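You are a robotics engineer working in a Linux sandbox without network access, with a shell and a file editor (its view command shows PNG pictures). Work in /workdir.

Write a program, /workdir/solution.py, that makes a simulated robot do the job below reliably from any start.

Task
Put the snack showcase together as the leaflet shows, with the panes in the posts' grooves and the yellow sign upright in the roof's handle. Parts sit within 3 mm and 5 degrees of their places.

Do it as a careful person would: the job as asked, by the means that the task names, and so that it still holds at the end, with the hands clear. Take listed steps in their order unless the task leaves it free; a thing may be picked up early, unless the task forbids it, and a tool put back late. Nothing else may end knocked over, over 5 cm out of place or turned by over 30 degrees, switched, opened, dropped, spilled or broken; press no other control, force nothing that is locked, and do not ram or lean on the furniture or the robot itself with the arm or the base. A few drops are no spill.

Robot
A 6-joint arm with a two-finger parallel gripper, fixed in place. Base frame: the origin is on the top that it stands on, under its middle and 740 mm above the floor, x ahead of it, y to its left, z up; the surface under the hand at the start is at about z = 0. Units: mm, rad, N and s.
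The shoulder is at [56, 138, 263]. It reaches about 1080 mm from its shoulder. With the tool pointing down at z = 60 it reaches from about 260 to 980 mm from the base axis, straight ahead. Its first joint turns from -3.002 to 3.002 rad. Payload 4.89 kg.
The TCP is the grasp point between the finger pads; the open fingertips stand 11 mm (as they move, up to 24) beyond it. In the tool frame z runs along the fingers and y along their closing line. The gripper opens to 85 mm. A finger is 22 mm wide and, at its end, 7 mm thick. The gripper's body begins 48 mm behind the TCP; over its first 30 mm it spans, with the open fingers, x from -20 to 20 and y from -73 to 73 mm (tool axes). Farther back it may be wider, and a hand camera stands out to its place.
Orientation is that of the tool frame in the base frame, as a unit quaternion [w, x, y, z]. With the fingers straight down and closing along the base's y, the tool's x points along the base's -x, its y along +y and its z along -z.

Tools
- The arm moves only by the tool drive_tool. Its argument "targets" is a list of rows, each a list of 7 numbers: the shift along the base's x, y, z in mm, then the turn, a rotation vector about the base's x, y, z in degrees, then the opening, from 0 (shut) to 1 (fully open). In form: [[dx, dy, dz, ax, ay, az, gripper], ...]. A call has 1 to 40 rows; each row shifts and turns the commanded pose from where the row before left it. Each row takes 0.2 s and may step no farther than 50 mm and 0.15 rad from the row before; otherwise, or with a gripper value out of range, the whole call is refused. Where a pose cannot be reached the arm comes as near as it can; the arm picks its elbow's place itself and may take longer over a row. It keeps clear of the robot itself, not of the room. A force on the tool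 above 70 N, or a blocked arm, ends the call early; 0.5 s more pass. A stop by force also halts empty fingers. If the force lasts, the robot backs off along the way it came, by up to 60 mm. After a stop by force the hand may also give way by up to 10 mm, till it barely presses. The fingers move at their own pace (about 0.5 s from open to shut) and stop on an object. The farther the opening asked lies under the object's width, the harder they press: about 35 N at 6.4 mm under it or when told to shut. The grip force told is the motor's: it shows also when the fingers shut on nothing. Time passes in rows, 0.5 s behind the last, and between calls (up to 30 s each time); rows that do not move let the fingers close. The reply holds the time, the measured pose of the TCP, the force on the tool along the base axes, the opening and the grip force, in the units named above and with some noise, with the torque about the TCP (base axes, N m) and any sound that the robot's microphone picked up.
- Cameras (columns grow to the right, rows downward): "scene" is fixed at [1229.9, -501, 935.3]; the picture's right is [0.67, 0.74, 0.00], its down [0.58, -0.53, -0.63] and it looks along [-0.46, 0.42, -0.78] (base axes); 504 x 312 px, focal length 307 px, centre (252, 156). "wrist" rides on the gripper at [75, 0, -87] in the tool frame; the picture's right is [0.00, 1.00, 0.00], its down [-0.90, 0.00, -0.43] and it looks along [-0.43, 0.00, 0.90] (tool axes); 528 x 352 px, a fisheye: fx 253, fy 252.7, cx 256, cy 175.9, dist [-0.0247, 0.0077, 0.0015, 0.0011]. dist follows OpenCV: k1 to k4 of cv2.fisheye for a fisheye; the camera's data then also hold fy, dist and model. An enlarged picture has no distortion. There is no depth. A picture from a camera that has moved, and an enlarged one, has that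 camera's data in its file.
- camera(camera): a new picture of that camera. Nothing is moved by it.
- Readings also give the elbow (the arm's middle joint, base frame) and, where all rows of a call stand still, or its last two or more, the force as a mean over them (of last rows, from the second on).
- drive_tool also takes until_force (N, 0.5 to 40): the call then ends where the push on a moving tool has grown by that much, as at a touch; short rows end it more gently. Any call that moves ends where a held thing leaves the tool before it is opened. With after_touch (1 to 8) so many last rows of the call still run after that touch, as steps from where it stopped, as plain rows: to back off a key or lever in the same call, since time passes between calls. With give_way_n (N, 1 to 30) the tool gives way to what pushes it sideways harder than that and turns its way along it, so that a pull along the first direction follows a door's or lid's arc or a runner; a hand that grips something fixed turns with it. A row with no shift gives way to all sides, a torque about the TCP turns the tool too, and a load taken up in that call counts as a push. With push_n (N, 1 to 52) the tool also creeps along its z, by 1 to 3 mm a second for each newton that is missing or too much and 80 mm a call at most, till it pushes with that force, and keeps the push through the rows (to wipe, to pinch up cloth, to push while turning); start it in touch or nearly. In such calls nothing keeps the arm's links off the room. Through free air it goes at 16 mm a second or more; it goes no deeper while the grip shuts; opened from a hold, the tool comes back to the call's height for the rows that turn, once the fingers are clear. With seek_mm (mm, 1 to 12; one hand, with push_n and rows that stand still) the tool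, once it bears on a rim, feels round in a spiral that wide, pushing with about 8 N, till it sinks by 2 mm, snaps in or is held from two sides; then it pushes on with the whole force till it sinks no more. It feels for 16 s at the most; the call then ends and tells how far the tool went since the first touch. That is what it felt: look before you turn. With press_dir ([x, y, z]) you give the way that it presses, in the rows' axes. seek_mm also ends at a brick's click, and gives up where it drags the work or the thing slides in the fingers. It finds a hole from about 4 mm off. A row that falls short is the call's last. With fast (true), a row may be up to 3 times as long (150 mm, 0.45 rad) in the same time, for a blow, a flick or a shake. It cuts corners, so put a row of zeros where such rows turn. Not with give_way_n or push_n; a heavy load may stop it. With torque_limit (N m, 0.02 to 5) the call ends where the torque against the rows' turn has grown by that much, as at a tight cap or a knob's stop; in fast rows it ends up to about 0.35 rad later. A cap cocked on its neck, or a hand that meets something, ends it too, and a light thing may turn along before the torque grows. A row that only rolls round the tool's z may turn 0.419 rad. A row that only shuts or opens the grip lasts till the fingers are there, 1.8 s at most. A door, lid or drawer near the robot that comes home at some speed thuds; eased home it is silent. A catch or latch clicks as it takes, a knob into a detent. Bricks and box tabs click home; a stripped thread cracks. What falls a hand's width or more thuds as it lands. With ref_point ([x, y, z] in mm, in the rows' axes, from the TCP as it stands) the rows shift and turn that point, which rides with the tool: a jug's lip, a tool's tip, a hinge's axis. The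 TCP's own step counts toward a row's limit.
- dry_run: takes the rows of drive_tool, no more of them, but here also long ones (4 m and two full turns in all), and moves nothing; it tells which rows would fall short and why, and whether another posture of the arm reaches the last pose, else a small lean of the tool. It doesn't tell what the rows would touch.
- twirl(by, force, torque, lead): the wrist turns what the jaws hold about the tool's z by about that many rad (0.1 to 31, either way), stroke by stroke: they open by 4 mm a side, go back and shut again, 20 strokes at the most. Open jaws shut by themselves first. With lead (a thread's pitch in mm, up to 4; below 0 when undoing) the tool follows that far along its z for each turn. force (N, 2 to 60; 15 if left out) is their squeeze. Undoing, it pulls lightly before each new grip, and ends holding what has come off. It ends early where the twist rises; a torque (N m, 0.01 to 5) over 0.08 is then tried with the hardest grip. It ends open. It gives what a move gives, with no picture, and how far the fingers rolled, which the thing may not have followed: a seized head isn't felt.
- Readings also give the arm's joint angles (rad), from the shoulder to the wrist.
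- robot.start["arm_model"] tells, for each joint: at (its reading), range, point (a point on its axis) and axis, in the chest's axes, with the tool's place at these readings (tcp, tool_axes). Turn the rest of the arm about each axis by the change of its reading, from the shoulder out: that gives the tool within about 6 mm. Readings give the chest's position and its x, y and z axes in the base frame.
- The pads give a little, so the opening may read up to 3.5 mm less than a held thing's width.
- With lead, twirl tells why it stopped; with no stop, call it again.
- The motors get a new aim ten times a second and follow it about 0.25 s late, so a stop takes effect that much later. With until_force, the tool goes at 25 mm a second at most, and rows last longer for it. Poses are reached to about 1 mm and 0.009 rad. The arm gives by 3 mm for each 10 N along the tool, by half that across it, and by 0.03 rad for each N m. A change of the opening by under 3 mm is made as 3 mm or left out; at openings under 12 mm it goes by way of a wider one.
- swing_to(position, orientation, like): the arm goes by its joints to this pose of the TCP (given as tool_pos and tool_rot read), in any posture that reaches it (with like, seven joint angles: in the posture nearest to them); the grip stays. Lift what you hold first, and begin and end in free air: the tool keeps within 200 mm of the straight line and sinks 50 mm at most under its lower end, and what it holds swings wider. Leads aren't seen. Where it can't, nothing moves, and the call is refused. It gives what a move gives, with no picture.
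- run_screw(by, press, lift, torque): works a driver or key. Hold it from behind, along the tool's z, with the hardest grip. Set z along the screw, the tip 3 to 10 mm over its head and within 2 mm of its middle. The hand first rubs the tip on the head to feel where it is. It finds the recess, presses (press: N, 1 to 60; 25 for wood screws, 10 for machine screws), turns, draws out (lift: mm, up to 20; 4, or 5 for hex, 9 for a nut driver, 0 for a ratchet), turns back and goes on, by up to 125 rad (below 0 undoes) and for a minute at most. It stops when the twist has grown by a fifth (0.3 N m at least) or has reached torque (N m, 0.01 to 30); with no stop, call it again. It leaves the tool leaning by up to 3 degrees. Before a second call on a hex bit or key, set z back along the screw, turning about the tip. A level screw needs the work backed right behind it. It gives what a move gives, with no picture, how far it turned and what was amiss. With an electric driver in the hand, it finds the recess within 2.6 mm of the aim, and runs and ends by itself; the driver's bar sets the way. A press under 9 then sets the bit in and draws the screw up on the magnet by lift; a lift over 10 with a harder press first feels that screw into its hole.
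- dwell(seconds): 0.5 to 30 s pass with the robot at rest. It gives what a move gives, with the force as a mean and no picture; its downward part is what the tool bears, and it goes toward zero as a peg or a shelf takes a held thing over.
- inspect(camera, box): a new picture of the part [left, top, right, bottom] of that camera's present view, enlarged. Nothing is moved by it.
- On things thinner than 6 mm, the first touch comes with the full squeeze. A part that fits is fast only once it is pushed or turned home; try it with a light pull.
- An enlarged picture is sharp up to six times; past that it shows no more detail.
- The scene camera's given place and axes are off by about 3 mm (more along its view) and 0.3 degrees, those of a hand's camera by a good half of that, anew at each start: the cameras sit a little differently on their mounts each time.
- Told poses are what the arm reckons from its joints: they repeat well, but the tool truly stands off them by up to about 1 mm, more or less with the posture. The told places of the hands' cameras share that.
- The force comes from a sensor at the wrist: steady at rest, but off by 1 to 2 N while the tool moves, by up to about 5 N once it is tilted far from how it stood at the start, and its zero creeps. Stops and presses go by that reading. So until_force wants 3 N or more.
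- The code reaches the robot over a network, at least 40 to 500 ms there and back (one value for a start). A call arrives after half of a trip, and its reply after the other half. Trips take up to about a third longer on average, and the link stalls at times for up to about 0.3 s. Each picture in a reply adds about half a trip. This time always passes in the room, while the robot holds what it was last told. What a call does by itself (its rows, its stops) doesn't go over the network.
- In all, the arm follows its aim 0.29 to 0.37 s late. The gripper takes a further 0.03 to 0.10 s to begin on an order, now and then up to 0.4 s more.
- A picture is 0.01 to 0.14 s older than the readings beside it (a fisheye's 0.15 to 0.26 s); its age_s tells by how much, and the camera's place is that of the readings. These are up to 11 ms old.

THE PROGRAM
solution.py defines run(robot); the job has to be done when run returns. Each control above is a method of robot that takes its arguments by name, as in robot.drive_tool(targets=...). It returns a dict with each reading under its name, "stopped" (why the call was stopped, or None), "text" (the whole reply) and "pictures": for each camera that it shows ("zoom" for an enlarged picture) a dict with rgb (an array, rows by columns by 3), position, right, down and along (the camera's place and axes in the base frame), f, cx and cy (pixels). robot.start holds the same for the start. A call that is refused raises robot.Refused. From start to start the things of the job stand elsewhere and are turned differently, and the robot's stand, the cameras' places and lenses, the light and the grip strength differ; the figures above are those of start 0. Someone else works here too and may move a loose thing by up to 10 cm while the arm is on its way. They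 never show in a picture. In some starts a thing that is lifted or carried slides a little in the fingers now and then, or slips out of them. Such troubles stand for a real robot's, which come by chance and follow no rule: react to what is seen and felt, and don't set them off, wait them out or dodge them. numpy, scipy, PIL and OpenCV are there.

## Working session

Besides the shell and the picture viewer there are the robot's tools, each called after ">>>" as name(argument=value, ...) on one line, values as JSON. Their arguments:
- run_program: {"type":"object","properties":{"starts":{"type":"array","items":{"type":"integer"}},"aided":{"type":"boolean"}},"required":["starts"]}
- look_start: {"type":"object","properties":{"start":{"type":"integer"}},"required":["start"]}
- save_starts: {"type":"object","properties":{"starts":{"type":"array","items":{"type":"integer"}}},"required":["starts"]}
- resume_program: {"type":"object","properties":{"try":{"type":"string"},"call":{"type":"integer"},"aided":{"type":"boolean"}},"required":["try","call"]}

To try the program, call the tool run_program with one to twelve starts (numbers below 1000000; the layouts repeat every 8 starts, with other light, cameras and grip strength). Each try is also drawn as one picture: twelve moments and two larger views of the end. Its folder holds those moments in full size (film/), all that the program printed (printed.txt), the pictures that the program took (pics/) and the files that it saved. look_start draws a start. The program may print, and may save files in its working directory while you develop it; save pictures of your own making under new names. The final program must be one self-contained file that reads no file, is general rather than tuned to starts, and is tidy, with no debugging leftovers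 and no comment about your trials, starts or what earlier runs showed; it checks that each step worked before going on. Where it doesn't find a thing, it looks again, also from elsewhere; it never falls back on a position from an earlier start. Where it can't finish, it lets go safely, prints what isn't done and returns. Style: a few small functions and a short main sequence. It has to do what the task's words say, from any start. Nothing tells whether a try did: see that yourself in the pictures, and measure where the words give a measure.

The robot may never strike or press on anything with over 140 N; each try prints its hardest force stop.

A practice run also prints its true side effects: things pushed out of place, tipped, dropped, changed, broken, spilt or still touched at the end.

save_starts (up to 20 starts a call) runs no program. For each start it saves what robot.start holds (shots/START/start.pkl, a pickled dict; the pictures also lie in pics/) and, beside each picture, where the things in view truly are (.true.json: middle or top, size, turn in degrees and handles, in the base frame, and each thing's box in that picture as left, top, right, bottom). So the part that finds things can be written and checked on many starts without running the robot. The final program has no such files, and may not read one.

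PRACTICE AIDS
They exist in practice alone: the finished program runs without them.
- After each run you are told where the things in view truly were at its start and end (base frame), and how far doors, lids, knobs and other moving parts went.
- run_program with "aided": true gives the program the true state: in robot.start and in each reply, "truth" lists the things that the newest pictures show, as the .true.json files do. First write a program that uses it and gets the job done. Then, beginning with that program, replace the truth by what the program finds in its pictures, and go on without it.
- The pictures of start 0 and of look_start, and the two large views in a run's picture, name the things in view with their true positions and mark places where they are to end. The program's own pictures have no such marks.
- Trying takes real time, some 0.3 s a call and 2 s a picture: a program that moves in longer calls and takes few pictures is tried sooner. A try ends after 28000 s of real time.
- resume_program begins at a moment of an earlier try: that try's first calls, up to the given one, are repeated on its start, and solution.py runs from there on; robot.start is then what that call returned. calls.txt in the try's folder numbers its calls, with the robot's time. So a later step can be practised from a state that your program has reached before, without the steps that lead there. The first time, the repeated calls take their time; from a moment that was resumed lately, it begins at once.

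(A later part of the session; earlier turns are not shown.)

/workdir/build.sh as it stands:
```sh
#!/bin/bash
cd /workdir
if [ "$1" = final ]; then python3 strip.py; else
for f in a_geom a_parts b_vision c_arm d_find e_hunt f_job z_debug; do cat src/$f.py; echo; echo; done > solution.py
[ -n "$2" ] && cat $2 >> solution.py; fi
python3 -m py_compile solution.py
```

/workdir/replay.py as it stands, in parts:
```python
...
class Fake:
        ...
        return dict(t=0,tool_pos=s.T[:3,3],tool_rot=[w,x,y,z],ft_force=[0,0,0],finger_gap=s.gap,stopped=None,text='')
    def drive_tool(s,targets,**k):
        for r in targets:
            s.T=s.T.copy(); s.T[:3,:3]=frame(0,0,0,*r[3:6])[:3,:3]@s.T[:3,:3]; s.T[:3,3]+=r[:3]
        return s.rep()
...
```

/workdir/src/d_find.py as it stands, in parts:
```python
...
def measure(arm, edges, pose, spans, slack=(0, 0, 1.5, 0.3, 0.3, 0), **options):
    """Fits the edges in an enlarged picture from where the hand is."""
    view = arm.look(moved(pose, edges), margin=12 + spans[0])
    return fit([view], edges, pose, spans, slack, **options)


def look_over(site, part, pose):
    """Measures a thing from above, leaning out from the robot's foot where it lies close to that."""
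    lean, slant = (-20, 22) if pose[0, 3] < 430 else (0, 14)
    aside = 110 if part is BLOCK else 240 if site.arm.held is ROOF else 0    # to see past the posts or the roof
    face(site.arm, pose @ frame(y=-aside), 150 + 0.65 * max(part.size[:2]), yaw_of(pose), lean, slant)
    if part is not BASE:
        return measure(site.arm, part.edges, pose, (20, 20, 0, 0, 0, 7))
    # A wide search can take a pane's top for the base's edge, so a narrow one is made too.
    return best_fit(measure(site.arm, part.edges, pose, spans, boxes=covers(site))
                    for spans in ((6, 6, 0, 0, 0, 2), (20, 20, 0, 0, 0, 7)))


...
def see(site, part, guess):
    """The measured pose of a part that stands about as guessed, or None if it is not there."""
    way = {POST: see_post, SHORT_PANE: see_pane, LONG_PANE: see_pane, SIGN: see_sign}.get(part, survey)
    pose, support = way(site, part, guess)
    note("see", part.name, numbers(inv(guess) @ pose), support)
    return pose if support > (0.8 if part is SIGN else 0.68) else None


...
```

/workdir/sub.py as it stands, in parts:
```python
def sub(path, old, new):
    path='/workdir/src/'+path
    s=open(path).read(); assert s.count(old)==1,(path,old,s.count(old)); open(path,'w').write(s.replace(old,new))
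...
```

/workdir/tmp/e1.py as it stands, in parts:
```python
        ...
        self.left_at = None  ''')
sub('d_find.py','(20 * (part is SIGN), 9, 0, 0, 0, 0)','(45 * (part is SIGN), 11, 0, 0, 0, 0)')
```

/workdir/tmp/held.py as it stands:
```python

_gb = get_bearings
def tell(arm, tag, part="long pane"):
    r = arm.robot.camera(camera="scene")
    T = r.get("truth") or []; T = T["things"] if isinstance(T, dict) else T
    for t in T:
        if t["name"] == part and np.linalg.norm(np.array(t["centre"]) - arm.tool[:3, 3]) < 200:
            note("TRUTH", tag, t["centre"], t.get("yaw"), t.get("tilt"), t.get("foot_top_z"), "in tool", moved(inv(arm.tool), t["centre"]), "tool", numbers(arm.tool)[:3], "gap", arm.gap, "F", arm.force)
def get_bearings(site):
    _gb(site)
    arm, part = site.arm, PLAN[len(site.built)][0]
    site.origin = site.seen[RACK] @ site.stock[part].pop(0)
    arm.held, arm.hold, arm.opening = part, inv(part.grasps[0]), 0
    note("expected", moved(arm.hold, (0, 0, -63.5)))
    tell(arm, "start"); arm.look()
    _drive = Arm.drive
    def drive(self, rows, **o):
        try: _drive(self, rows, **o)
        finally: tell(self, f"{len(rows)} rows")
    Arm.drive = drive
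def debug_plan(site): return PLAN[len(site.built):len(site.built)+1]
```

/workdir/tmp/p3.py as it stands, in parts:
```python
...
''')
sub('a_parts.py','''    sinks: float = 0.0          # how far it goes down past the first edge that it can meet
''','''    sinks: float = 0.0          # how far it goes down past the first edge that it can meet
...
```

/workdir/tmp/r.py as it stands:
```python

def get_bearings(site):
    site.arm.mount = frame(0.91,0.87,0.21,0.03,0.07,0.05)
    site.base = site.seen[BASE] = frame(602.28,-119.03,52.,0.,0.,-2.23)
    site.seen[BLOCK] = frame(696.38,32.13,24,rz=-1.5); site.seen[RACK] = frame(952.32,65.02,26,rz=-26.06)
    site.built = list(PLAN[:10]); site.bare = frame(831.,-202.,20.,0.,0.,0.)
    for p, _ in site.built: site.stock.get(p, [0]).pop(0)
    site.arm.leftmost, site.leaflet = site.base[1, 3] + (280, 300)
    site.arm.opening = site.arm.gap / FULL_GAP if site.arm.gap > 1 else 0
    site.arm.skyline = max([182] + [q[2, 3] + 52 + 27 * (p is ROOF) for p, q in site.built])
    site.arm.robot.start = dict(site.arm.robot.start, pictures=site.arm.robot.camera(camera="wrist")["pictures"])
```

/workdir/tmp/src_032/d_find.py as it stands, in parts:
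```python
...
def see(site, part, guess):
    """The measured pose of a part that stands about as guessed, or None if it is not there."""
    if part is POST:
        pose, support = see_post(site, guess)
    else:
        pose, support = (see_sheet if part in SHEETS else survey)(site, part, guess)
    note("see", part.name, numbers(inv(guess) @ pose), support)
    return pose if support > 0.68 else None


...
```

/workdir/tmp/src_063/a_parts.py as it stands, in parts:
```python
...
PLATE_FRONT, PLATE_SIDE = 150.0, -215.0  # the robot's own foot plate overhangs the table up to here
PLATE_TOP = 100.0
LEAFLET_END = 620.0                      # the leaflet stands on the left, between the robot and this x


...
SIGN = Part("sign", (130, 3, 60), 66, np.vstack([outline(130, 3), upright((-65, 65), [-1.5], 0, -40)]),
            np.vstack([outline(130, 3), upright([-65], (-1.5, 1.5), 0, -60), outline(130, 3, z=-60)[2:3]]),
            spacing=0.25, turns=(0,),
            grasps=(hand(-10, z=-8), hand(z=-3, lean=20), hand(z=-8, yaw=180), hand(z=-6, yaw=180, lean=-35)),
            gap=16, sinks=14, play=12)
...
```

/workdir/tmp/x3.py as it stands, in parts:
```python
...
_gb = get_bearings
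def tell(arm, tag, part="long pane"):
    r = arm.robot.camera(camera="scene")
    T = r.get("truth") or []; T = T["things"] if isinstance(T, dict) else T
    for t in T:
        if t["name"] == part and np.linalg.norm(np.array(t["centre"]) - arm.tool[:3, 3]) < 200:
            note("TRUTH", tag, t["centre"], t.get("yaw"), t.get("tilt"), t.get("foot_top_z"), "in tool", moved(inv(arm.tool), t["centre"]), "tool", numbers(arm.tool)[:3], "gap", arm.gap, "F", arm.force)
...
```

View /workdir/tmp/v.jpg

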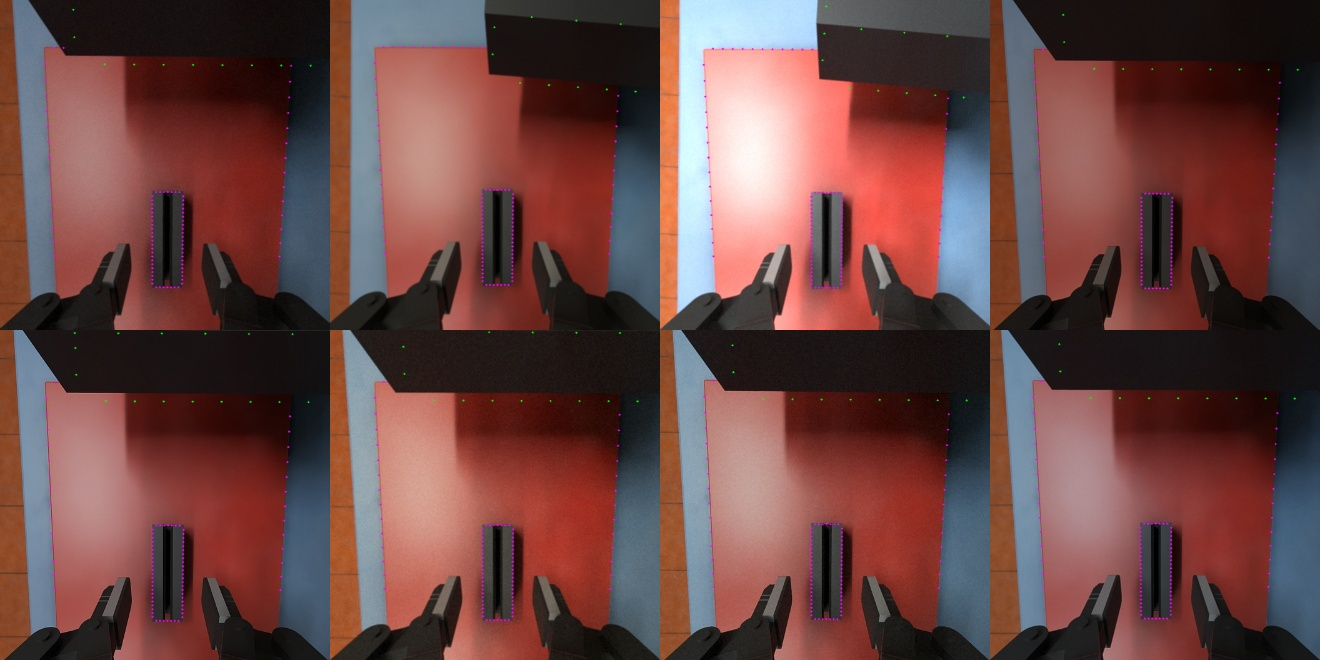

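```bash
cd /workdir && grep -n "PLATE" src/*.py | cut -c1-170; python3 - <<'EOF'
from sub import *
sub('a_parts.py','''PLATE_TOP = 100.0
''','''PLATE_TOP = 100.0
PLATE = np.eye(4), (-200, PLATE_SIDE, 60), (PLATE_FRONT, 200, PLATE_TOP)
''')
sub('d_find.py','return measure(site.arm, part.edges, pose, (20, 20, 0, 0, 0, 7))','return measure(site.arm, part.edges, pose, (20, 20, 0, 0, 0, 7), boxes=[PLATE])')
sub('d_find.py','return pose if support > (0.8 if part is SIGN else 0.68) else None','return pose if support > 0.68 else None')
EOF
./build.sh final; awk 'length>120' solution.py; mkdir -p tmp/src_067 && cp src/* solution.py tmp/src_067/
```

```text
src/a_parts.py:7:PLATE_FRONT, PLATE_SIDE = 150.0, -215.0  # the robot's own foot plate overhangs the table up to here
src/a_parts.py:8:PLATE_TOP = 100.0
src/f_job.py:221:    if x.min() > PLATE_FRONT + 15 or y.max() < PLATE_SIDE - 15 or z.min() > PLATE_TOP:
src/f_job.py:225:        return [pose, frame(PLATE_FRONT + 20 - x.min()) @ pose]
src/f_job.py:229:    y = -np.sqrt(max((PLATE_FRONT + radius) ** 2 - x ** 2, 0))
src/f_job.py:231:            frame(PLATE_FRONT + 40 + ROOF.size[1] / 2, y, ROOF.rests, rz=-90)]
```

>>> run_program(starts=[144,145,146,147,148,149,150,151,152,153,154,155])

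```text
start 144: the program ran to its end; ended at 865 s after 505 calls; force stops 0; side effects: none; picture: runs/067_start144/film.png
truly, at the start (base frame, mm): showcase base middle [602.0, -119.0, 29.0], turned -2.0 degrees; water pan middle [397.0, 60.0, 14.0], turned 1.0 degrees; snack tray middle [831.0, -202.0, 10.0], turned 0.0 degrees; snack tray middle [925.0, -163.0, 10.0], turned 3.0 degrees; snack tray middle [1075.0, -170.0, 10.0], turned -12.0 degrees; corner post middle [606.0, 34.0, 84.0], turned -1.0 degrees; corner post middle [666.0, 33.0, 84.0], turned -1.0 degrees; corner post middle [726.0, 31.0, 84.0], turned -1.0 degrees; corner post middle [786.0, 30.0, 84.0], turned -1.0 degrees; short pane middle [939.0, 37.0, 70.0], turned -26.0 degrees; short pane middle [953.0, 67.0, 70.0], turned -26.0 degrees; long pane middle [968.0, 96.0, 70.0], turned -26.0 degrees; long pane middle [982.0, 126.0, 70.0], turned -26.0 degrees; showcase roof middle [271.0, -141.0, 20.0], turned -6.0 degrees; snack sign middle [923.0, 6.0, 36.0], turned -26.0 degrees
truly, at the end (base frame, mm): showcase base middle [602.0, -119.0, 29.0], turned -2.0 degrees; snack tray middle [603.0, -119.0, 62.0], turned -2.0 degrees; snack tray middle [525.0, -117.0, 62.0], turned -2.0 degrees; snack tray middle [682.0, -122.0, 62.0], turned -2.0 degrees; corner post middle [735.0, -44.0, 102.0], turned -3.0 degrees; corner post middle [469.0, -194.0, 102.0], turned -2.0 degrees; corner post middle [729.0, -204.0, 102.0], turned -2.0 degrees; short pane middle [732.0, -125.0, 116.0], turned 88.0 degrees; long pane middle [606.0, -39.0, 116.0], turned -2.0 degrees; long pane middle [599.0, -199.0, 116.0], turned -2.0 degrees; showcase roof middle [602.0,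 -120.0, 192.0], turned -2.0 degrees; snack sign middle [603.0, -119.0, 228.0], turned -2.0 degrees; post block middle [696.0, 32.0, 12.0], turned -1.0 degrees
roof: it is no longer where it was
the showcase is together

start 145: the program ran to its end; ended at 946 s after 500 calls; force stops 0; side effects: none; picture: runs/067_start145/film.png
truly, at the start (base frame, mm): showcase base middle [599.0, -116.0, 29.0], turned 2.0 degrees; water pan middle [268.0, -2.0, 14.0], turned 15.0 degrees; snack tray middle [811.0, -232.0, 10.0], turned 6.0 degrees; snack tray middle [917.0, -243.0, 10.0], turned -5.0 degrees; snack tray middle [1079.0, -191.0, 10.0], turned 19.0 degrees; corner post middle [475.0, 49.0, 84.0], turned 1.0 degrees; corner post middle [535.0, 50.0, 84.0], turned 1.0 degrees; corner post middle [595.0, 51.0, 84.0], turned 1.0 degrees; corner post middle [655.0, 53.0, 84.0], turned 1.0 degrees; short pane middle [890.0, -72.0, 70.0], turned -3.0 degrees; short pane middle [892.0, -39.0, 70.0], turned -3.0 degrees; long pane middle [894.0, -6.0, 70.0], turned -3.0 degrees; long pane middle [896.0, 27.0, 70.0], turned -3.0 degrees; showcase roof middle [261.0, -189.0, 20.0], turned 2.0 degrees; snack sign middle [888.0, -107.0, 36.0], turned -3.0 degrees; post block middle [565.0, 51.0, 12.0], turned 1.0 degrees
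truly, at the end (base frame, mm): showcase base middle [599.0, -116.0, 29.0], turned 2.0 degrees; snack tray middle [521.0, -118.0, 62.0], turned 2.0 degrees; corner post middle [467.0, -40.0, 102.0], turned 2.0 degrees; corner post middle [472.0, -199.0, 102.0], turned 2.0 degrees; corner post middle [732.0, -192.0, 102.0], turned 2.0 degrees; short pane middle [469.0, -120.0, 116.0], turned 92.0 degrees; long pane middle [601.0, -196.0, 116.0], turned 2.0 degrees; showcase roof middle [600.0, -116.0, 192.0], turned 2.0 degrees; snack sign middle [601.0, -115.0, 228.0], turned 2.0 degrees
short pane: it has missed a groove
the showcase is together

start 146: the program ran to its end; ended at 865 s after 486 calls; force stops 0; side effects: none; picture: runs/067_start146/film.png
truly, at the start (base frame, mm): showcase base middle [600.0, -129.0, 29.0], turned 9.0 degrees; water pan middle [262.0, -13.0, 14.0], turned 1.0 degrees; snack tray middle [827.0, -242.0, 10.0], turned 0.0 degrees; snack tray middle [931.0, -235.0, 10.0], turned 1.0 degrees; snack tray middle [1066.0, -224.0, 10.0], turned -11.0 degrees; corner post middle [541.0, 53.0, 84.0], turned -4.0 degrees; corner post middle [601.0, 49.0, 84.0], turned -4.0 degrees; corner post middle [661.0, 45.0, 84.0], turned -4.0 degrees; corner post middle [721.0, 42.0, 84.0], turned -4.0 degrees; short pane middle [958.0, -55.0, 70.0], turned -9.0 degrees; short pane middle [963.0, -22.0, 70.0], turned -9.0 degrees; long pane middle [968.0, 11.0, 70.0], turned -9.0 degrees; long pane middle [973.0, 43.0, 70.0], turned -9.0 degrees; showcase roof middle [271.0, -184.0, 20.0], turned 2.0 degrees; snack sign middle [953.0, -89.0, 36.0], turned -9.0 degrees
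truly, at the end (base frame, mm): showcase base middle [600.0, -129.0, 29.0], turned 9.0 degrees; snack tray middle [601.0, -129.0, 62.0], turned 9.0 degrees; snack tray middle [524.0, -142.0, 62.0], turned 9.0 degrees; snack tray middle [678.0, -117.0, 62.0], turned 9.0 degrees; corner post middle [715.0, -29.0, 102.0], turned 9.0 degrees; corner post middle [485.0, -229.0, 102.0], turned 9.0 degrees; corner post middle [741.0, -187.0, 102.0], turned 9.0 degrees; short pane middle [729.0, -108.0, 116.0], turned 99.0 degrees; long pane middle [613.0, -208.0, 116.0], turned 9.0 degrees; showcase roof middle [599.0, -129.0, 192.0], turned 9.0 degrees; snack sign middle [600.0, -129.0, 228.0], turned 9.0 degrees; post block middle [631.0, 47.0, 12.0], turned -4.0 degrees
the showcase is together

start 147: the program ran to its end; ended at 637 s after 373 calls; force stops 0; side effects: none; picture: runs/067_start147/film.png
truly, at the start (base frame, mm): showcase base middle [613.0, -68.0, 29.0], turned 0.0 degrees; water pan middle [319.0, 50.0, 14.0], turned 6.0 degrees; snack tray middle [816.0, -170.0, 10.0], turned 1.0 degrees; snack tray middle [916.0, -184.0, 10.0], turned -4.0 degrees; snack tray middle [1031.0, -201.0, 10.0], turned -8.0 degrees; corner post middle [578.0, 91.0, 84.0], turned 1.0 degrees; corner post middle [638.0, 93.0, 84.0], turned 1.0 degrees; corner post middle [698.0, 94.0, 84.0], turned 1.0 degrees; corner post middle [758.0, 95.0, 84.0], turned 1.0 degrees; short pane middle [943.0, 21.0, 70.0], turned -31.0 degrees; short pane middle [959.0, 49.0, 70.0], turned -31.0 degrees; long pane middle [976.0, 78.0, 70.0], turned -31.0 degrees; long pane middle [993.0, 106.0, 70.0], turned -31.0 degrees; showcase roof middle [254.0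, -162.0, 20.0], turned 0.0 degrees; snack sign middle [925.0, -9.0, 36.0], turned -31.0 degrees; post block middle [668.0, 93.0, 12.0], turned 1.0 degrees
truly, at the end (base frame, mm): showcase base middle [613.0, -68.0, 29.0], turned 0.0 degrees; water pan middle [612.0, -67.0, 36.0], turned 0.0 degrees; snack tray middle [613.0, -67.0, 62.0], turned 0.0 degrees; snack tray middle [535.0, -67.0, 62.0], turned -1.0 degrees; snack tray middle [691.0, -67.0, 62.0], turned -180.0 degrees; corner post middle [483.0, 13.0, 102.0], turned 0.0 degrees; corner post middle [743.0, 12.0, 102.0], turned -1.0 degrees; corner post middle [482.0, -147.0, 102.0], turned -1.0 degrees; corner post middle [742.0, -148.0, 102.0], turned 0.0 degrees; short pane middle [483.0, -66.0, 116.0], turned 90.0 degrees; short pane middle [899.0, -168.0, 64.0], turned -1.0 degrees; long pane middle [976.0, 78.0, 70.0], turned -31.0 degrees; long pane middle [993.0, 106.0, 70.0], turned -31.0 degrees; showcase roof middle [254.0, -162.0, 20.0], turned 0.0 degrees; snack sign middle [925.0, -9.0, 36.0], turned -31.0 degrees
short pane: it has missed a groove
short pane: it slipped out of the fingers
no short pane is to be seen; not done: short pane, long pane, long pane, roof, sign

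start 148: the program ran to its end; ended at 904 s after 479 calls; force stops 0; side effects: none; picture: runs/067_start148/film.png
truly, at the start (base frame, mm): showcase base middle [592.0, -176.0, 29.0], turned -9.0 degrees; water pan middle [298.0, -34.0, 14.0], turned -6.0 degrees; snack tray middle [816.0, -262.0, 10.0], turned -5.0 degrees; snack tray middle [915.0, -306.0, 10.0], turned 1.0 degrees; snack tray middle [1040.0, -283.0, 10.0], turned 22.0 degrees; corner post middle [576.0, 28.0, 84.0], turned -3.0 degrees; corner post middle [636.0, 25.0, 84.0], turned -3.0 degrees; corner post middle [696.0, 21.0, 84.0], turned -3.0 degrees; corner post middle [756.0, 18.0, 84.0], turned -3.0 degrees; short pane middle [917.0, -45.0, 70.0], turned -19.0 degrees; short pane middle [927.0, -14.0, 70.0], turned -19.0 degrees; long pane middle [938.0, 18.0, 70.0], turned -19.0 degrees; long pane middle [948.0, 49.0, 70.0], turned -19.0 degrees; showcase roof middle [254.0, -238.0, 20.0], turned 6.0 degrees; snack sign middle [906.0, -78.0, 36.0], turned -19.0 degrees; post block middle [666.0, 23.0, 12.0], turned -3.0 degrees
truly, at the end (base frame, mm): showcase base middle [592.0, -176.0, 29.0], turned -9.0 degrees; snack tray middle [593.0, -176.0, 62.0], turned -9.0 degrees; snack tray middle [516.0, -164.0, 62.0], turned -9.0 degrees; snack tray middle [670.0, -188.0, 62.0], turned -8.0 degrees; corner post middle [733.0, -117.0, 102.0], turned -9.0 degrees; corner post middle [452.0, -236.0, 102.0], turned -9.0 degrees; corner post middle [709.0, -275.0, 102.0], turned -9.0 degrees; short pane middle [721.0, -195.0, 116.0], turned 81.0 degrees; long pane middle [605.0, -97.0, 116.0], turned -9.0 degrees; long pane middle [580.0, -255.0, 116.0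], turned -9.0 degrees; showcase roof middle [592.0, -176.0, 192.0], turned -9.0 degrees; snack sign middle [593.0, -176.0, 228.0], turned -9.0 degrees; post block middle [666.0, 24.0, 12.0], turned -3.0 degrees
the showcase is together

start 149: the program ran to its end; ended at 900 s after 486 calls; force stops 0; side effects: none; picture: runs/067_start149/film.png
truly, at the start (base frame, mm): showcase base middle [605.0, -151.0, 29.0], turned 4.0 degrees; water pan middle [283.0, -17.0, 14.0], turned 0.0 degrees; snack tray middle [822.0, -222.0, 10.0], turned -9.0 degrees; snack tray middle [926.0, -223.0, 10.0], turned 1.0 degrees; snack tray middle [1054.0, -192.0, 10.0], turned -1.0 degrees; corner post middle [450.0, 42.0, 84.0], turned -12.0 degrees; corner post middle [509.0, 30.0, 84.0], turned -12.0 degrees; corner post middle [567.0, 18.0, 84.0], turned -12.0 degrees; corner post middle [626.0, 6.0, 84.0], turned -12.0 degrees; short pane middle [937.0, -18.0, 70.0], turned 14.0 degrees; short pane middle [929.0, 15.0, 70.0], turned 14.0 degrees; long pane middle [921.0, 47.0, 70.0], turned 14.0 degrees; long pane middle [914.0, 79.0, 70.0], turned 14.0 degrees; showcase roof middle [243.0, -205.0, 20.0], turned 4.0 degrees; snack sign middle [945.0, -52.0, 36.0], turned 14.0 degrees; post block middle [538.0, 24.0, 12.0], turned -12.0 degrees
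truly, at the end (base frame, mm): showcase base middle [605.0, -151.0, 29.0], turned 4.0 degrees; snack tray middle [605.0, -151.0, 62.0], turned 4.0 degrees; snack tray middle [684.0, -145.0, 62.0], turned 4.0 degrees; corner post middle [729.0, -62.0, 102.0], turned 4.0 degrees; corner post middle [482.0, -240.0, 102.0], turned 4.0 degrees; corner post middle [741.0, -221.0, 102.0], turned 4.0 degrees; short pane middle [735.0, -142.0, 116.0], turned 94.0 degrees; long pane middle [611.0, -230.0, 116.0], turned 4.0 degrees; showcase roof middle [605.0, -151.0, 192.0], turned 4.0 degrees; snack sign middle [605.0, -151.0, 228.0], turned 4.0 degrees; post block middle [538.0, 25.0, 12.0], turned -12.0 degrees
the showcase is together

start 150: the program ran to its end; ended at 887 s after 479 calls; force stops 0; side effects: none; picture: runs/067_start150/film.png
truly, at the start (base frame, mm): showcase base middle [604.0, -165.0, 29.0], turned 4.0 degrees; water pan middle [295.0, -12.0, 14.0], turned 19.0 degrees; snack tray middle [819.0, -289.0, 10.0], turned 6.0 degrees; snack tray middle [927.0, -295.0, 10.0], turned -6.0 degrees; snack tray middle [1055.0, -252.0, 10.0], turned -13.0 degrees; corner post middle [446.0, -16.0, 84.0], turned 7.0 degrees; corner post middle [506.0, -9.0, 84.0], turned 7.0 degrees; corner post middle [565.0, -2.0, 84.0], turned 7.0 degrees; corner post middle [625.0, 5.0, 84.0], turned 7.0 degrees; short pane middle [860.0, -37.0, 70.0], turned -25.0 degrees; short pane middle [874.0, -7.0, 70.0], turned -25.0 degrees; long pane middle [888.0, 23.0, 70.0], turned -25.0 degrees; long pane middle [901.0, 53.0, 70.0], turned -25.0 degrees; showcase roof middle [283.0, -220.0, 20.0], turned 0.0 degrees; snack sign middle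 [846.0, -69.0, 36.0], turned -25.0 degrees; leaflet middle [319.0, 198.0, 133.0], turned 0.0 degrees
truly, at the end (base frame, mm): showcase base middle [604.0, -165.0, 29.0], turned 4.0 degrees; snack tray middle [605.0, -165.0, 62.0], turned 4.0 degrees; snack tray middle [527.0, -170.0, 62.0], turned 4.0 degrees; snack tray middle [683.0, -159.0, 62.0], turned 4.0 degrees; corner post middle [728.0, -76.0, 102.0], turned 4.0 degrees; corner post middle [480.0, -254.0, 102.0], turned 4.0 degrees; corner post middle [740.0, -235.0, 102.0], turned 4.0 degrees; short pane middle [734.0, -155.0, 116.0], turned 94.0 degrees; long pane middle [611.0, -244.0, 116.0], turned 4.0 degrees; showcase roof middle [604.0, -165.0, 192.0], turned 4.0 degrees; snack sign middle [604.0, -164.0, 228.0], turned 4.0 degrees; post block middle [535.0, -5.0, 12.0], turned 7.0 degrees
the showcase is together

start 151: the program ran to its end; ended at 871 s after 487 calls; force stops 0; side effects: none; picture: runs/067_start151/film.png
truly, at the start (base frame, mm): showcase base middle [596.0, -165.0, 29.0], turned -9.0 degrees; water pan middle [247.0, -17.0, 14.0], turned -21.0 degrees; snack tray middle [822.0, -174.0, 10.0], turned -2.0 degrees; snack tray middle [920.0, -222.0, 10.0], turned 6.0 degrees; snack tray middle [1079.0, -201.0, 10.0], turned 12.0 degrees; corner post middle [522.0, 20.0, 84.0], turned 8.0 degrees; corner post middle [582.0, 28.0, 84.0], turned 8.0 degrees; corner post middle [641.0, 36.0, 84.0], turned 8.0 degrees; corner post middle [701.0, 45.0, 84.0], turned 8.0 degrees; short pane middle [913.0, 29.0, 70.0], turned 35.0 degrees; short pane middle [894.0, 56.0, 70.0], turned 35.0 degrees; long pane middle [875.0, 83.0, 70.0], turned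 35.0 degrees; long pane middle [856.0, 110.0, 70.0], turned 35.0 degrees; showcase roof middle [266.0, -212.0, 20.0], turned 1.0 degrees; snack sign middle [933.0, 0.0, 36.0], turned 35.0 degrees; post block middle [611.0, 32.0, 12.0], turned 8.0 degrees
truly, at the end (base frame, mm): showcase base middle [596.0, -165.0, 29.0], turned -9.0 degrees; snack tray middle [596.0, -164.0, 62.0], turned -9.0 degrees; snack tray middle [519.0, -152.0, 62.0], turned -10.0 degrees; snack tray middle [673.0, -177.0, 62.0], turned -9.0 degrees; corner post middle [480.0, -65.0, 102.0], turned -9.0 degrees; corner post middle [455.0, -223.0, 102.0], turned -9.0 degrees; corner post middle [711.0, -265.0, 102.0], turned -9.0 degrees; short pane middle [468.0, -144.0, 116.0], turned 81.0 degrees; long pane middle [583.0, -244.0, 116.0], turned -9.0 degrees; showcase roof middle [596.0, -165.0, 192.0], turned -9.0 degrees; snack sign middle [595.0, -165.0, 228.0], turned -9.0 degrees; post block middle [612.0, 32.0, 12.0], turned 8.0 degrees
the showcase is together

start 152: the program ran to its end; ended at 1007 s after 515 calls; force stops 0; side effects: none; picture: runs/067_start152/film.png
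truly, at the start (base frame, mm): showcase base middle [602.0, -119.0, 29.0], turned -2.0 degrees; water pan middle [397.0, 60.0, 14.0], turned 1.0 degrees; snack tray middle [831.0, -202.0, 10.0], turned 0.0 degrees; snack tray middle [925.0, -163.0, 10.0], turned 3.0 degrees; snack tray middle [1075.0, -170.0, 10.0], turned -12.0 degrees; corner post middle [606.0, 34.0, 84.0], turned -1.0 degrees; corner post middle [666.0, 33.0, 84.0], turned -1.0 degrees; corner post middle [726.0, 31.0, 84.0], turned -1.0 degrees; corner post middle [786.0, 30.0, 84.0], turned -1.0 degrees; short pane middle [939.0, 37.0, 70.0], turned -26.0 degrees; short pane middle [953.0, 67.0, 70.0], turned -26.0 degrees; long pane middle [968.0, 96.0, 70.0], turned -26.0 degrees; long pane middle [982.0, 126.0, 70.0], turned -26.0 degrees; showcase roof middle [271.0, -141.0, 20.0], turned -6.0 degrees; snack sign middle [923.0, 6.0, 36.0], turned -26.0 degrees; leaflet middle [259.0, 287.0, 133.0], turned 6.0 degrees
truly, at the end (base frame, mm): showcase base middle [602.0, -119.0, 29.0], turned -2.0 degrees; snack tray middle [680.0, -123.0, 62.0], turned -3.0 degrees; corner post middle [735.0, -45.0, 102.0], turned -2.0 degrees; corner post middle [729.0, -205.0, 102.0], turned -2.0 degrees; short pane middle [732.0, -125.0, 116.0], turned 88.0 degrees; showcase roof middle [603.0, -120.0, 192.0], turned -2.0 degrees; snack sign middle [603.0, -121.0, 228.0], turned -2.0 degrees; post block middle [696.0, 32.0, 12.0], turned -1.0 degrees
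water pan: it is no longer where it was
the showcase is together

start 153: the program ran to its end; ended at 1036 s after 557 calls; force stops 0; side effects: none; picture: runs/067_start153/film.png
truly, at the start (base frame, mm): showcase base middle [599.0, -116.0, 29.0], turned 2.0 degrees; water pan middle [268.0, -2.0, 14.0], turned 15.0 degrees; snack tray middle [811.0, -232.0, 10.0], turned 6.0 degrees; snack tray middle [917.0, -243.0, 10.0], turned -5.0 degrees; snack tray middle [1079.0, -191.0, 10.0], turned 19.0 degrees; corner post middle [475.0, 49.0, 84.0], turned 1.0 degrees; corner post middle [535.0, 50.0, 84.0], turned 1.0 degrees; corner post middle [595.0, 51.0, 84.0], turned 1.0 degrees; corner post middle [655.0, 53.0, 84.0], turned 1.0 degrees; short pane middle [890.0, -72.0, 70.0], turned -3.0 degrees; short pane middle [892.0, -39.0, 70.0], turned -3.0 degrees; long pane middle [894.0, -6.0, 70.0], turned -3.0 degrees; long pane middle [896.0, 27.0, 70.0], turned -3.0 degrees; showcase roof middle [261.0, -189.0, 20.0], turned 2.0 degrees; snack sign middle [888.0, -107.0, 36.0], turned -3.0 degrees
truly, at the end (base frame, mm): showcase base middle [599.0, -116.0, 29.0], turned 2.0 degrees; snack tray middle [600.0, -116.0, 62.0], turned 1.0 degrees; snack tray middle [678.0, -114.0, 62.0], turned 2.0 degrees; corner post middle [727.0, -32.0, 102.0], turned 2.0 degrees; corner post middle [472.0, -199.0, 102.0], turned 1.0 degrees; corner post middle [732.0, -192.0, 102.0], turned 2.0 degrees; short pane middle [729.0, -113.0, 116.0], turned 92.0 degrees; long pane middle [601.0, -196.0, 116.0], turned 2.0 degrees; showcase roof middle [599.0, -116.0, 192.0], turned 2.0 degrees; snack sign middle [601.0, -116.0, 228.0],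 turned 2.0 degrees
tray: it slipped out of the fingers
the showcase is together

start 154: the program ran to its end; ended at 857 s after 483 calls; force stops 0; side effects: none; picture: runs/067_start154/film.png
truly, at the start (base frame, mm): showcase base middle [600.0, -129.0, 29.0], turned 9.0 degrees; water pan middle [262.0, -13.0, 14.0], turned 1.0 degrees; snack tray middle [827.0, -242.0, 10.0], turned 0.0 degrees; snack tray middle [931.0, -235.0, 10.0], turned 1.0 degrees; snack tray middle [1066.0, -224.0, 10.0], turned -11.0 degrees; corner post middle [541.0, 53.0, 84.0], turned -4.0 degrees; corner post middle [601.0, 49.0, 84.0], turned -4.0 degrees; corner post middle [661.0, 45.0, 84.0], turned -4.0 degrees; corner post middle [721.0, 42.0, 84.0], turned -4.0 degrees; short pane middle [958.0, -55.0, 70.0], turned -9.0 degrees; short pane middle [963.0, -22.0, 70.0], turned -9.0 degrees; long pane middle [968.0, 11.0, 70.0], turned -9.0 degrees; long pane middle [973.0, 43.0, 70.0], turned -9.0 degrees; showcase roof middle [271.0, -184.0, 20.0], turned 2.0 degrees; snack sign middle [953.0, -89.0, 36.0], turned -9.0 degrees; post block middle [631.0, 47.0, 12.0], turned -4.0 degrees
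truly, at the end (base frame, mm): showcase base middle [600.0, -129.0, 29.0], turned 9.0 degrees; snack tray middle [599.0, -130.0, 62.0], turned 9.0 degrees; snack tray middle [523.0, -142.0, 62.0], turned 9.0 degrees; snack tray middle [678.0, -117.0, 62.0], turned 9.0 degrees; corner post middle [715.0, -29.0, 102.0], turned 9.0 degrees; corner post middle [484.0, -229.0, 102.0], turned 9.0 degrees; corner post middle [741.0, -187.0, 102.0], turned 9.0 degrees; short pane middle [472.0, -150.0, 116.0], turned 99.0 degrees; short pane middle [728.0, -108.0, 116.0], turned 100.0 degrees; long pane middle [613.0, -208.0, 116.0], turned 10.0 degrees; showcase roof middle [599.0, -129.0, 192.0], turned 9.0 degrees; snack sign middle [600.0, -129.0, 228.0], turned 9.0 degrees; post block middle [631.0, 47.0, 12.0], turned -4.0 degrees
the showcase is together

start 155: the program ran to its end; ended at 817 s after 481 calls; force stops 0; side effects: none; picture: runs/067_start155/film.png
truly, at the start (base frame, mm): showcase base middle [613.0, -68.0, 29.0], turned 0.0 degrees; water pan middle [319.0, 50.0, 14.0], turned 6.0 degrees; snack tray middle [816.0, -170.0, 10.0], turned 1.0 degrees; snack tray middle [916.0, -184.0, 10.0], turned -4.0 degrees; snack tray middle [1031.0, -201.0, 10.0], turned -8.0 degrees; corner post middle [578.0, 91.0, 84.0], turned 1.0 degrees; corner post middle [638.0, 93.0, 84.0], turned 1.0 degrees; corner post middle [698.0, 94.0, 84.0], turned 1.0 degrees; corner post middle [758.0, 95.0, 84.0], turned 1.0 degrees; short pane middle [943.0, 21.0, 70.0], turned -31.0 degrees; short pane middle [959.0, 49.0, 70.0], turned -31.0 degrees; long pane middle [976.0, 78.0, 70.0], turned -31.0 degrees; long pane middle [993.0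, 106.0, 70.0], turned -31.0 degrees; showcase roof middle [254.0, -162.0, 20.0], turned 0.0 degrees; snack sign middle [925.0, -9.0, 36.0], turned -31.0 degrees; post block middle [668.0, 93.0, 12.0], turned 1.0 degrees
truly, at the end (base frame, mm): showcase base middle [613.0, -68.0, 29.0], turned 0.0 degrees; snack tray middle [692.0, -68.0, 62.0], turned -1.0 degrees; corner post middle [743.0, 12.0, 102.0], turned 0.0 degrees; corner post middle [482.0, -147.0, 102.0], turned 0.0 degrees; corner post middle [742.0, -148.0, 102.0], turned 0.0 degrees; short pane middle [742.0, -67.0, 116.0], turned 90.0 degrees; long pane middle [613.0, -148.0, 116.0], turned 0.0 degrees; showcase roof middle [612.0, -68.0, 192.0], turned 0.0 degrees; snack sign middle [612.0, -68.0, 228.0], turned 0.0 degrees
tray: it is no longer where it was
the showcase is together
```

```bash
cd /workdir; python3 replay.py 067_start147 816 -170 | tail -5; sed -n 325,375p runs/067_start147/calls.txt | sed 's/drive_tool/d/; s/ s / /' | tr '\n' ';'
```

```text
[20:0] base [613.01 -67.82  52.     0.     0.    -0.33]
[26:0]   fit7 n=4 [668.22  93.12  24.66] 1.26 d [-0.64  4.15  0.66  0.01 -0.03 -0.74] sup 0.79
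[32:0]   fit8 n=14 [958.86  47.46  26.41] -30.52 d [-1.21 -0.17  0.41 -0.37 -0.07 -0.52] sup 0.73
[32:0] grasp tray [ 816. -170.   20.    0.    0.    0.]

325 546.9 d;326 548.0 d;327 552.1 d;328 559.5 d;329 560.9 d;330 562.6 d;331 564.1 d;332 566.6 d;333 568.0 d;334 568.1 inspect;335 568.4 inspect;336 572.2 d;337 573.5 d;338 573.6 inspect;339 574.7 d;340 576.0 d;341 576.1 inspect;342 577.6 d;343 578.9 d;344 579.0 inspect;345 583.7 d;346 585.3 d;347 585.4 inspect;348 588.8 d;349 590.1 d;350 590.2 inspect;351 592.7 d;352 594.9 d;353 595.0 inspect;354 597.2 d;355 598.5 d;356 598.6 inspect;357 600.2 d;358 601.5 d;359 601.6 inspect;360 603.0 d;361 604.4 d;362 604.5 inspect;363 624.4 d;364 626.6 d;365 626.7 inspect;366 627.8 d;367 629.1 d;368 629.2 inspect;369 630.7 d;370 632.3 d;371 632.4 inspect;372 635.6 d;373 637.0 d;
```

```bash
cd /workdir && sed -n 308,325p runs/067_start147/calls.txt | sed 's/drive_tool/d/; s/ s / /' | tr '\n' ';'; python3 res.py 067_start147 9 && sed -i '$d' tmp/r.py && sed -i 's/def tell(arm, tag, part="long pane"):/def tell(arm, tag):/; s/t\["name"\] == part and/"pane" in t["name"] and t["centre"][2] != 116 and/; s/< 200:/< 130:/' tmp/held.py && cat tmp/r.py tmp/held.py > tmp/x3.py; ./build.sh dev tmp/x3.py
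```

```text
308 512.7 inspect;309 514.4 d;310 515.7 d;311 519.2 d;312 520.6 d;313 523.5 d;314 524.8 d;315 526.1 d;316 532.0 d;317 533.3 d;318 533.4 camera;319 535.7 d;320 537.2 d;321 538.6 d;322 540.1 d;323 542.4 d;324 545.3 d;325 546.9 d;
```

>>> resume_program(try="067_start147", call=317, aided=true)

```text
start 147: the program ran to its end; ended at 637 s after 103 calls; force stops 0; side effects: none; picture: runs/068_start147/film.png
truly, at the start (base frame, mm): showcase base middle [613.0, -68.0, 29.0], turned 0.0 degrees; water pan middle [319.0, 50.0, 14.0], turned 6.0 degrees; snack tray middle [816.0, -170.0, 10.0], turned 1.0 degrees; snack tray middle [916.0, -184.0, 10.0], turned -4.0 degrees; snack tray middle [1031.0, -201.0, 10.0], turned -8.0 degrees; corner post middle [578.0, 91.0, 84.0], turned 1.0 degrees; corner post middle [638.0, 93.0, 84.0], turned 1.0 degrees; corner post middle [698.0, 94.0, 84.0], turned 1.0 degrees; corner post middle [758.0, 95.0, 84.0], turned 1.0 degrees; short pane middle [943.0, 21.0, 70.0], turned -31.0 degrees; short pane middle [959.0, 49.0, 70.0], turned -31.0 degrees; long pane middle [976.0, 78.0, 70.0], turned -31.0 degrees; long pane middle [993.0, 106.0, 70.0], turned -31.0 degrees; showcase roof middle [254.0, -162.0, 20.0], turned 0.0 degrees; snack sign middle [925.0, -9.0, 36.0], turned -31.0 degrees; post block middle [668.0, 93.0, 12.0], turned 1.0 degrees
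truly, at the end (base frame, mm): showcase base middle [613.0, -68.0, 29.0], turned 0.0 degrees; water pan middle [612.0, -67.0, 36.0], turned 0.0 degrees; snack tray middle [613.0, -67.0, 62.0], turned 0.0 degrees; snack tray middle [535.0, -67.0, 62.0], turned -1.0 degrees; snack tray middle [691.0, -67.0, 62.0], turned -180.0 degrees; corner post middle [483.0, 13.0, 102.0], turned 0.0 degrees; corner post middle [743.0, 12.0, 102.0], turned -1.0 degrees; corner post middle [482.0, -147.0, 102.0], turned -1.0 degrees; corner post middle [742.0, -148.0, 102.0], turned 0.0 degrees; short pane middle [483.0, -66.0, 116.0], turned 90.0 degrees; short pane middle [875.0, -236.0, 2.0], turned 0.0 degrees; long pane middle [976.0, 78.0, 70.0], turned -31.0 degrees; long pane middle [993.0, 106.0, 70.0], turned -31.0 degrees; showcase roof middle [254.0, -162.0, 20.0], turned 0.0 degrees; snack sign middle [925.0, -9.0, 36.0], turned -31.0 degrees
short pane: it has missed a groove
short pane: it slipped out of the fingers
no short pane is to be seen; not done: short pane, long pane, long pane, roof, sign
```

```bash
cd /workdir && grep -vE '^\S+\s+fit' runs/068_start147/log.txt | cut -c1-200 | head -34
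```

```text
[1:533] expected [12.55  0.   46.85]
[2:533] TRUTH start [743.0, -68.0, 248.0] 89.0 1 [184.0, 312.0] in tool [19.32  0.52 76.09] tool [743.2 -68.3 326.5] gap 4.0 F [ 0.2  0.  -0.4]
[3:533] carry 30.89
[5:535] TRUTH 3 rows [742.0, -68.0, 248.0] 90.0 1 [184.0, 312.0] in tool [19.71  1.24 75.58] tool [743.4 -68.8 326.1] gap 4.0 F [ 0.5  0.2 -0.4]
[6:535] base [ 0.12 -0.66  0.46  0.   -0.    0.18] 0.97
[8:538] TRUTH 7 rows [743.0, -69.0, 245.0] 90.0 14 [164.0, 325.0] in tool [19.23  0.11 75.37] tool [742.9 -50.3 320.5] gap 4.0 F [-0.1 -0.2 -0.9]
[10:540] TRUTH 8 rows [742.0, -69.0, 227.0] 90.0 15 [147.0, 308.0] in tool [20.3   0.48 75.64] tool [742.7 -50.1 303. ] gap 4.0 F [-0.4  0.2  3.4]
[12:543] TRUTH 11 rows [743.0, -61.0, 224.0] 90.0 16 [142.0, 306.0] in tool [22.12 -0.12 73.99] tool [743.  -41.4 298.7] gap 4.0 F [ 0.4 -0.4  3. ]
[14:545] TRUTH 23 rows [743.0, -64.0, 223.0] 90.0 17 [141.0, 306.0] in tool [26.04  0.21 72.27] tool [743.  -44.5 297.3] gap 4.0 F [ 0.4 -0.3  1.2]
[14:545] rock touch [ 26.65   0.21 133.08  -0.24   9.89   0.06]
[14:545] !! short pane: it has missed a groove
[14:545]    at [743.  -44.5 297.3] gap 4.0 F [ 0.4 -0.3  1.2] stopped in row 5: the force on the tool changed by as much as was asked; the commanded pos
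[18:547] TRUTH 3 rows [742.0, -61.0, 250.0] 90.0 16 [169.0, 331.0] in tool [25.58 -0.13 71.95] tool [742.1 -43.4 324.3] gap 4.0 F [ 0.5  0.  -1. ]
[20:551] TRUTH 16 rows [910.0, -170.0, 283.0] 0.0 7 [211.0, 355.0] in tool [26.54  0.77 72.27] tool [ 916.7 -170.5  359.7] gap 4.0 F [-0.1 -0.3 -1.2]
[22:559] TRUTH 12 rows [908.0, -169.0, 111.0] 0.0 7 [39.0, 183.0] in tool [27.1   1.22 71.74] tool [ 915.7 -170.4  187.3] gap 4.0 F [ 0.4  0.  -0.8]
[23:561]    reply: t: 561.3 | tool_pos: [915.9, -170.2, 167.7] | tool_rot: [0.129, 0.001, 0.992, 0.001] | ft_force: [0.4, -0.1, 0.0] | moment: [0.01, 0.06, 0.03] | finger_gap: 0.0 | gripper_force: 25.
[24:561] TRUTH 24 rows [875.0, -171.0, 64.0] 0.0 2 [0.0, 127.0] in tool [66.06 -1.1  89.79] tool [ 915.9 -170.2  167.7] gap 0.0 F [ 0.4 -0.1  0. ]
[24:561] !! short pane: it slipped out of the fingers
[24:561]    at [ 915.9 -170.2  167.7] gap 0.0 F [ 0.4 -0.1  0. ] stopped in row 7: the held thing left the tool; the commanded pose is now the measured one
[38:571] follow [ 0.43  0.05  0.    0.    0.   -0.01] 1.0
[53:583] see short pane [ 0.    7.44 -0.22 -3.36 -0.    0.  ] 0.08
[84:608] views None
[99:632] see short pane [ 0.   -0.61 -0.    0.27 -0.    0.  ] 0.33
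[99:632] !! no short pane is to be seen; not done: short pane, long pane, long pane, roof, sign
```

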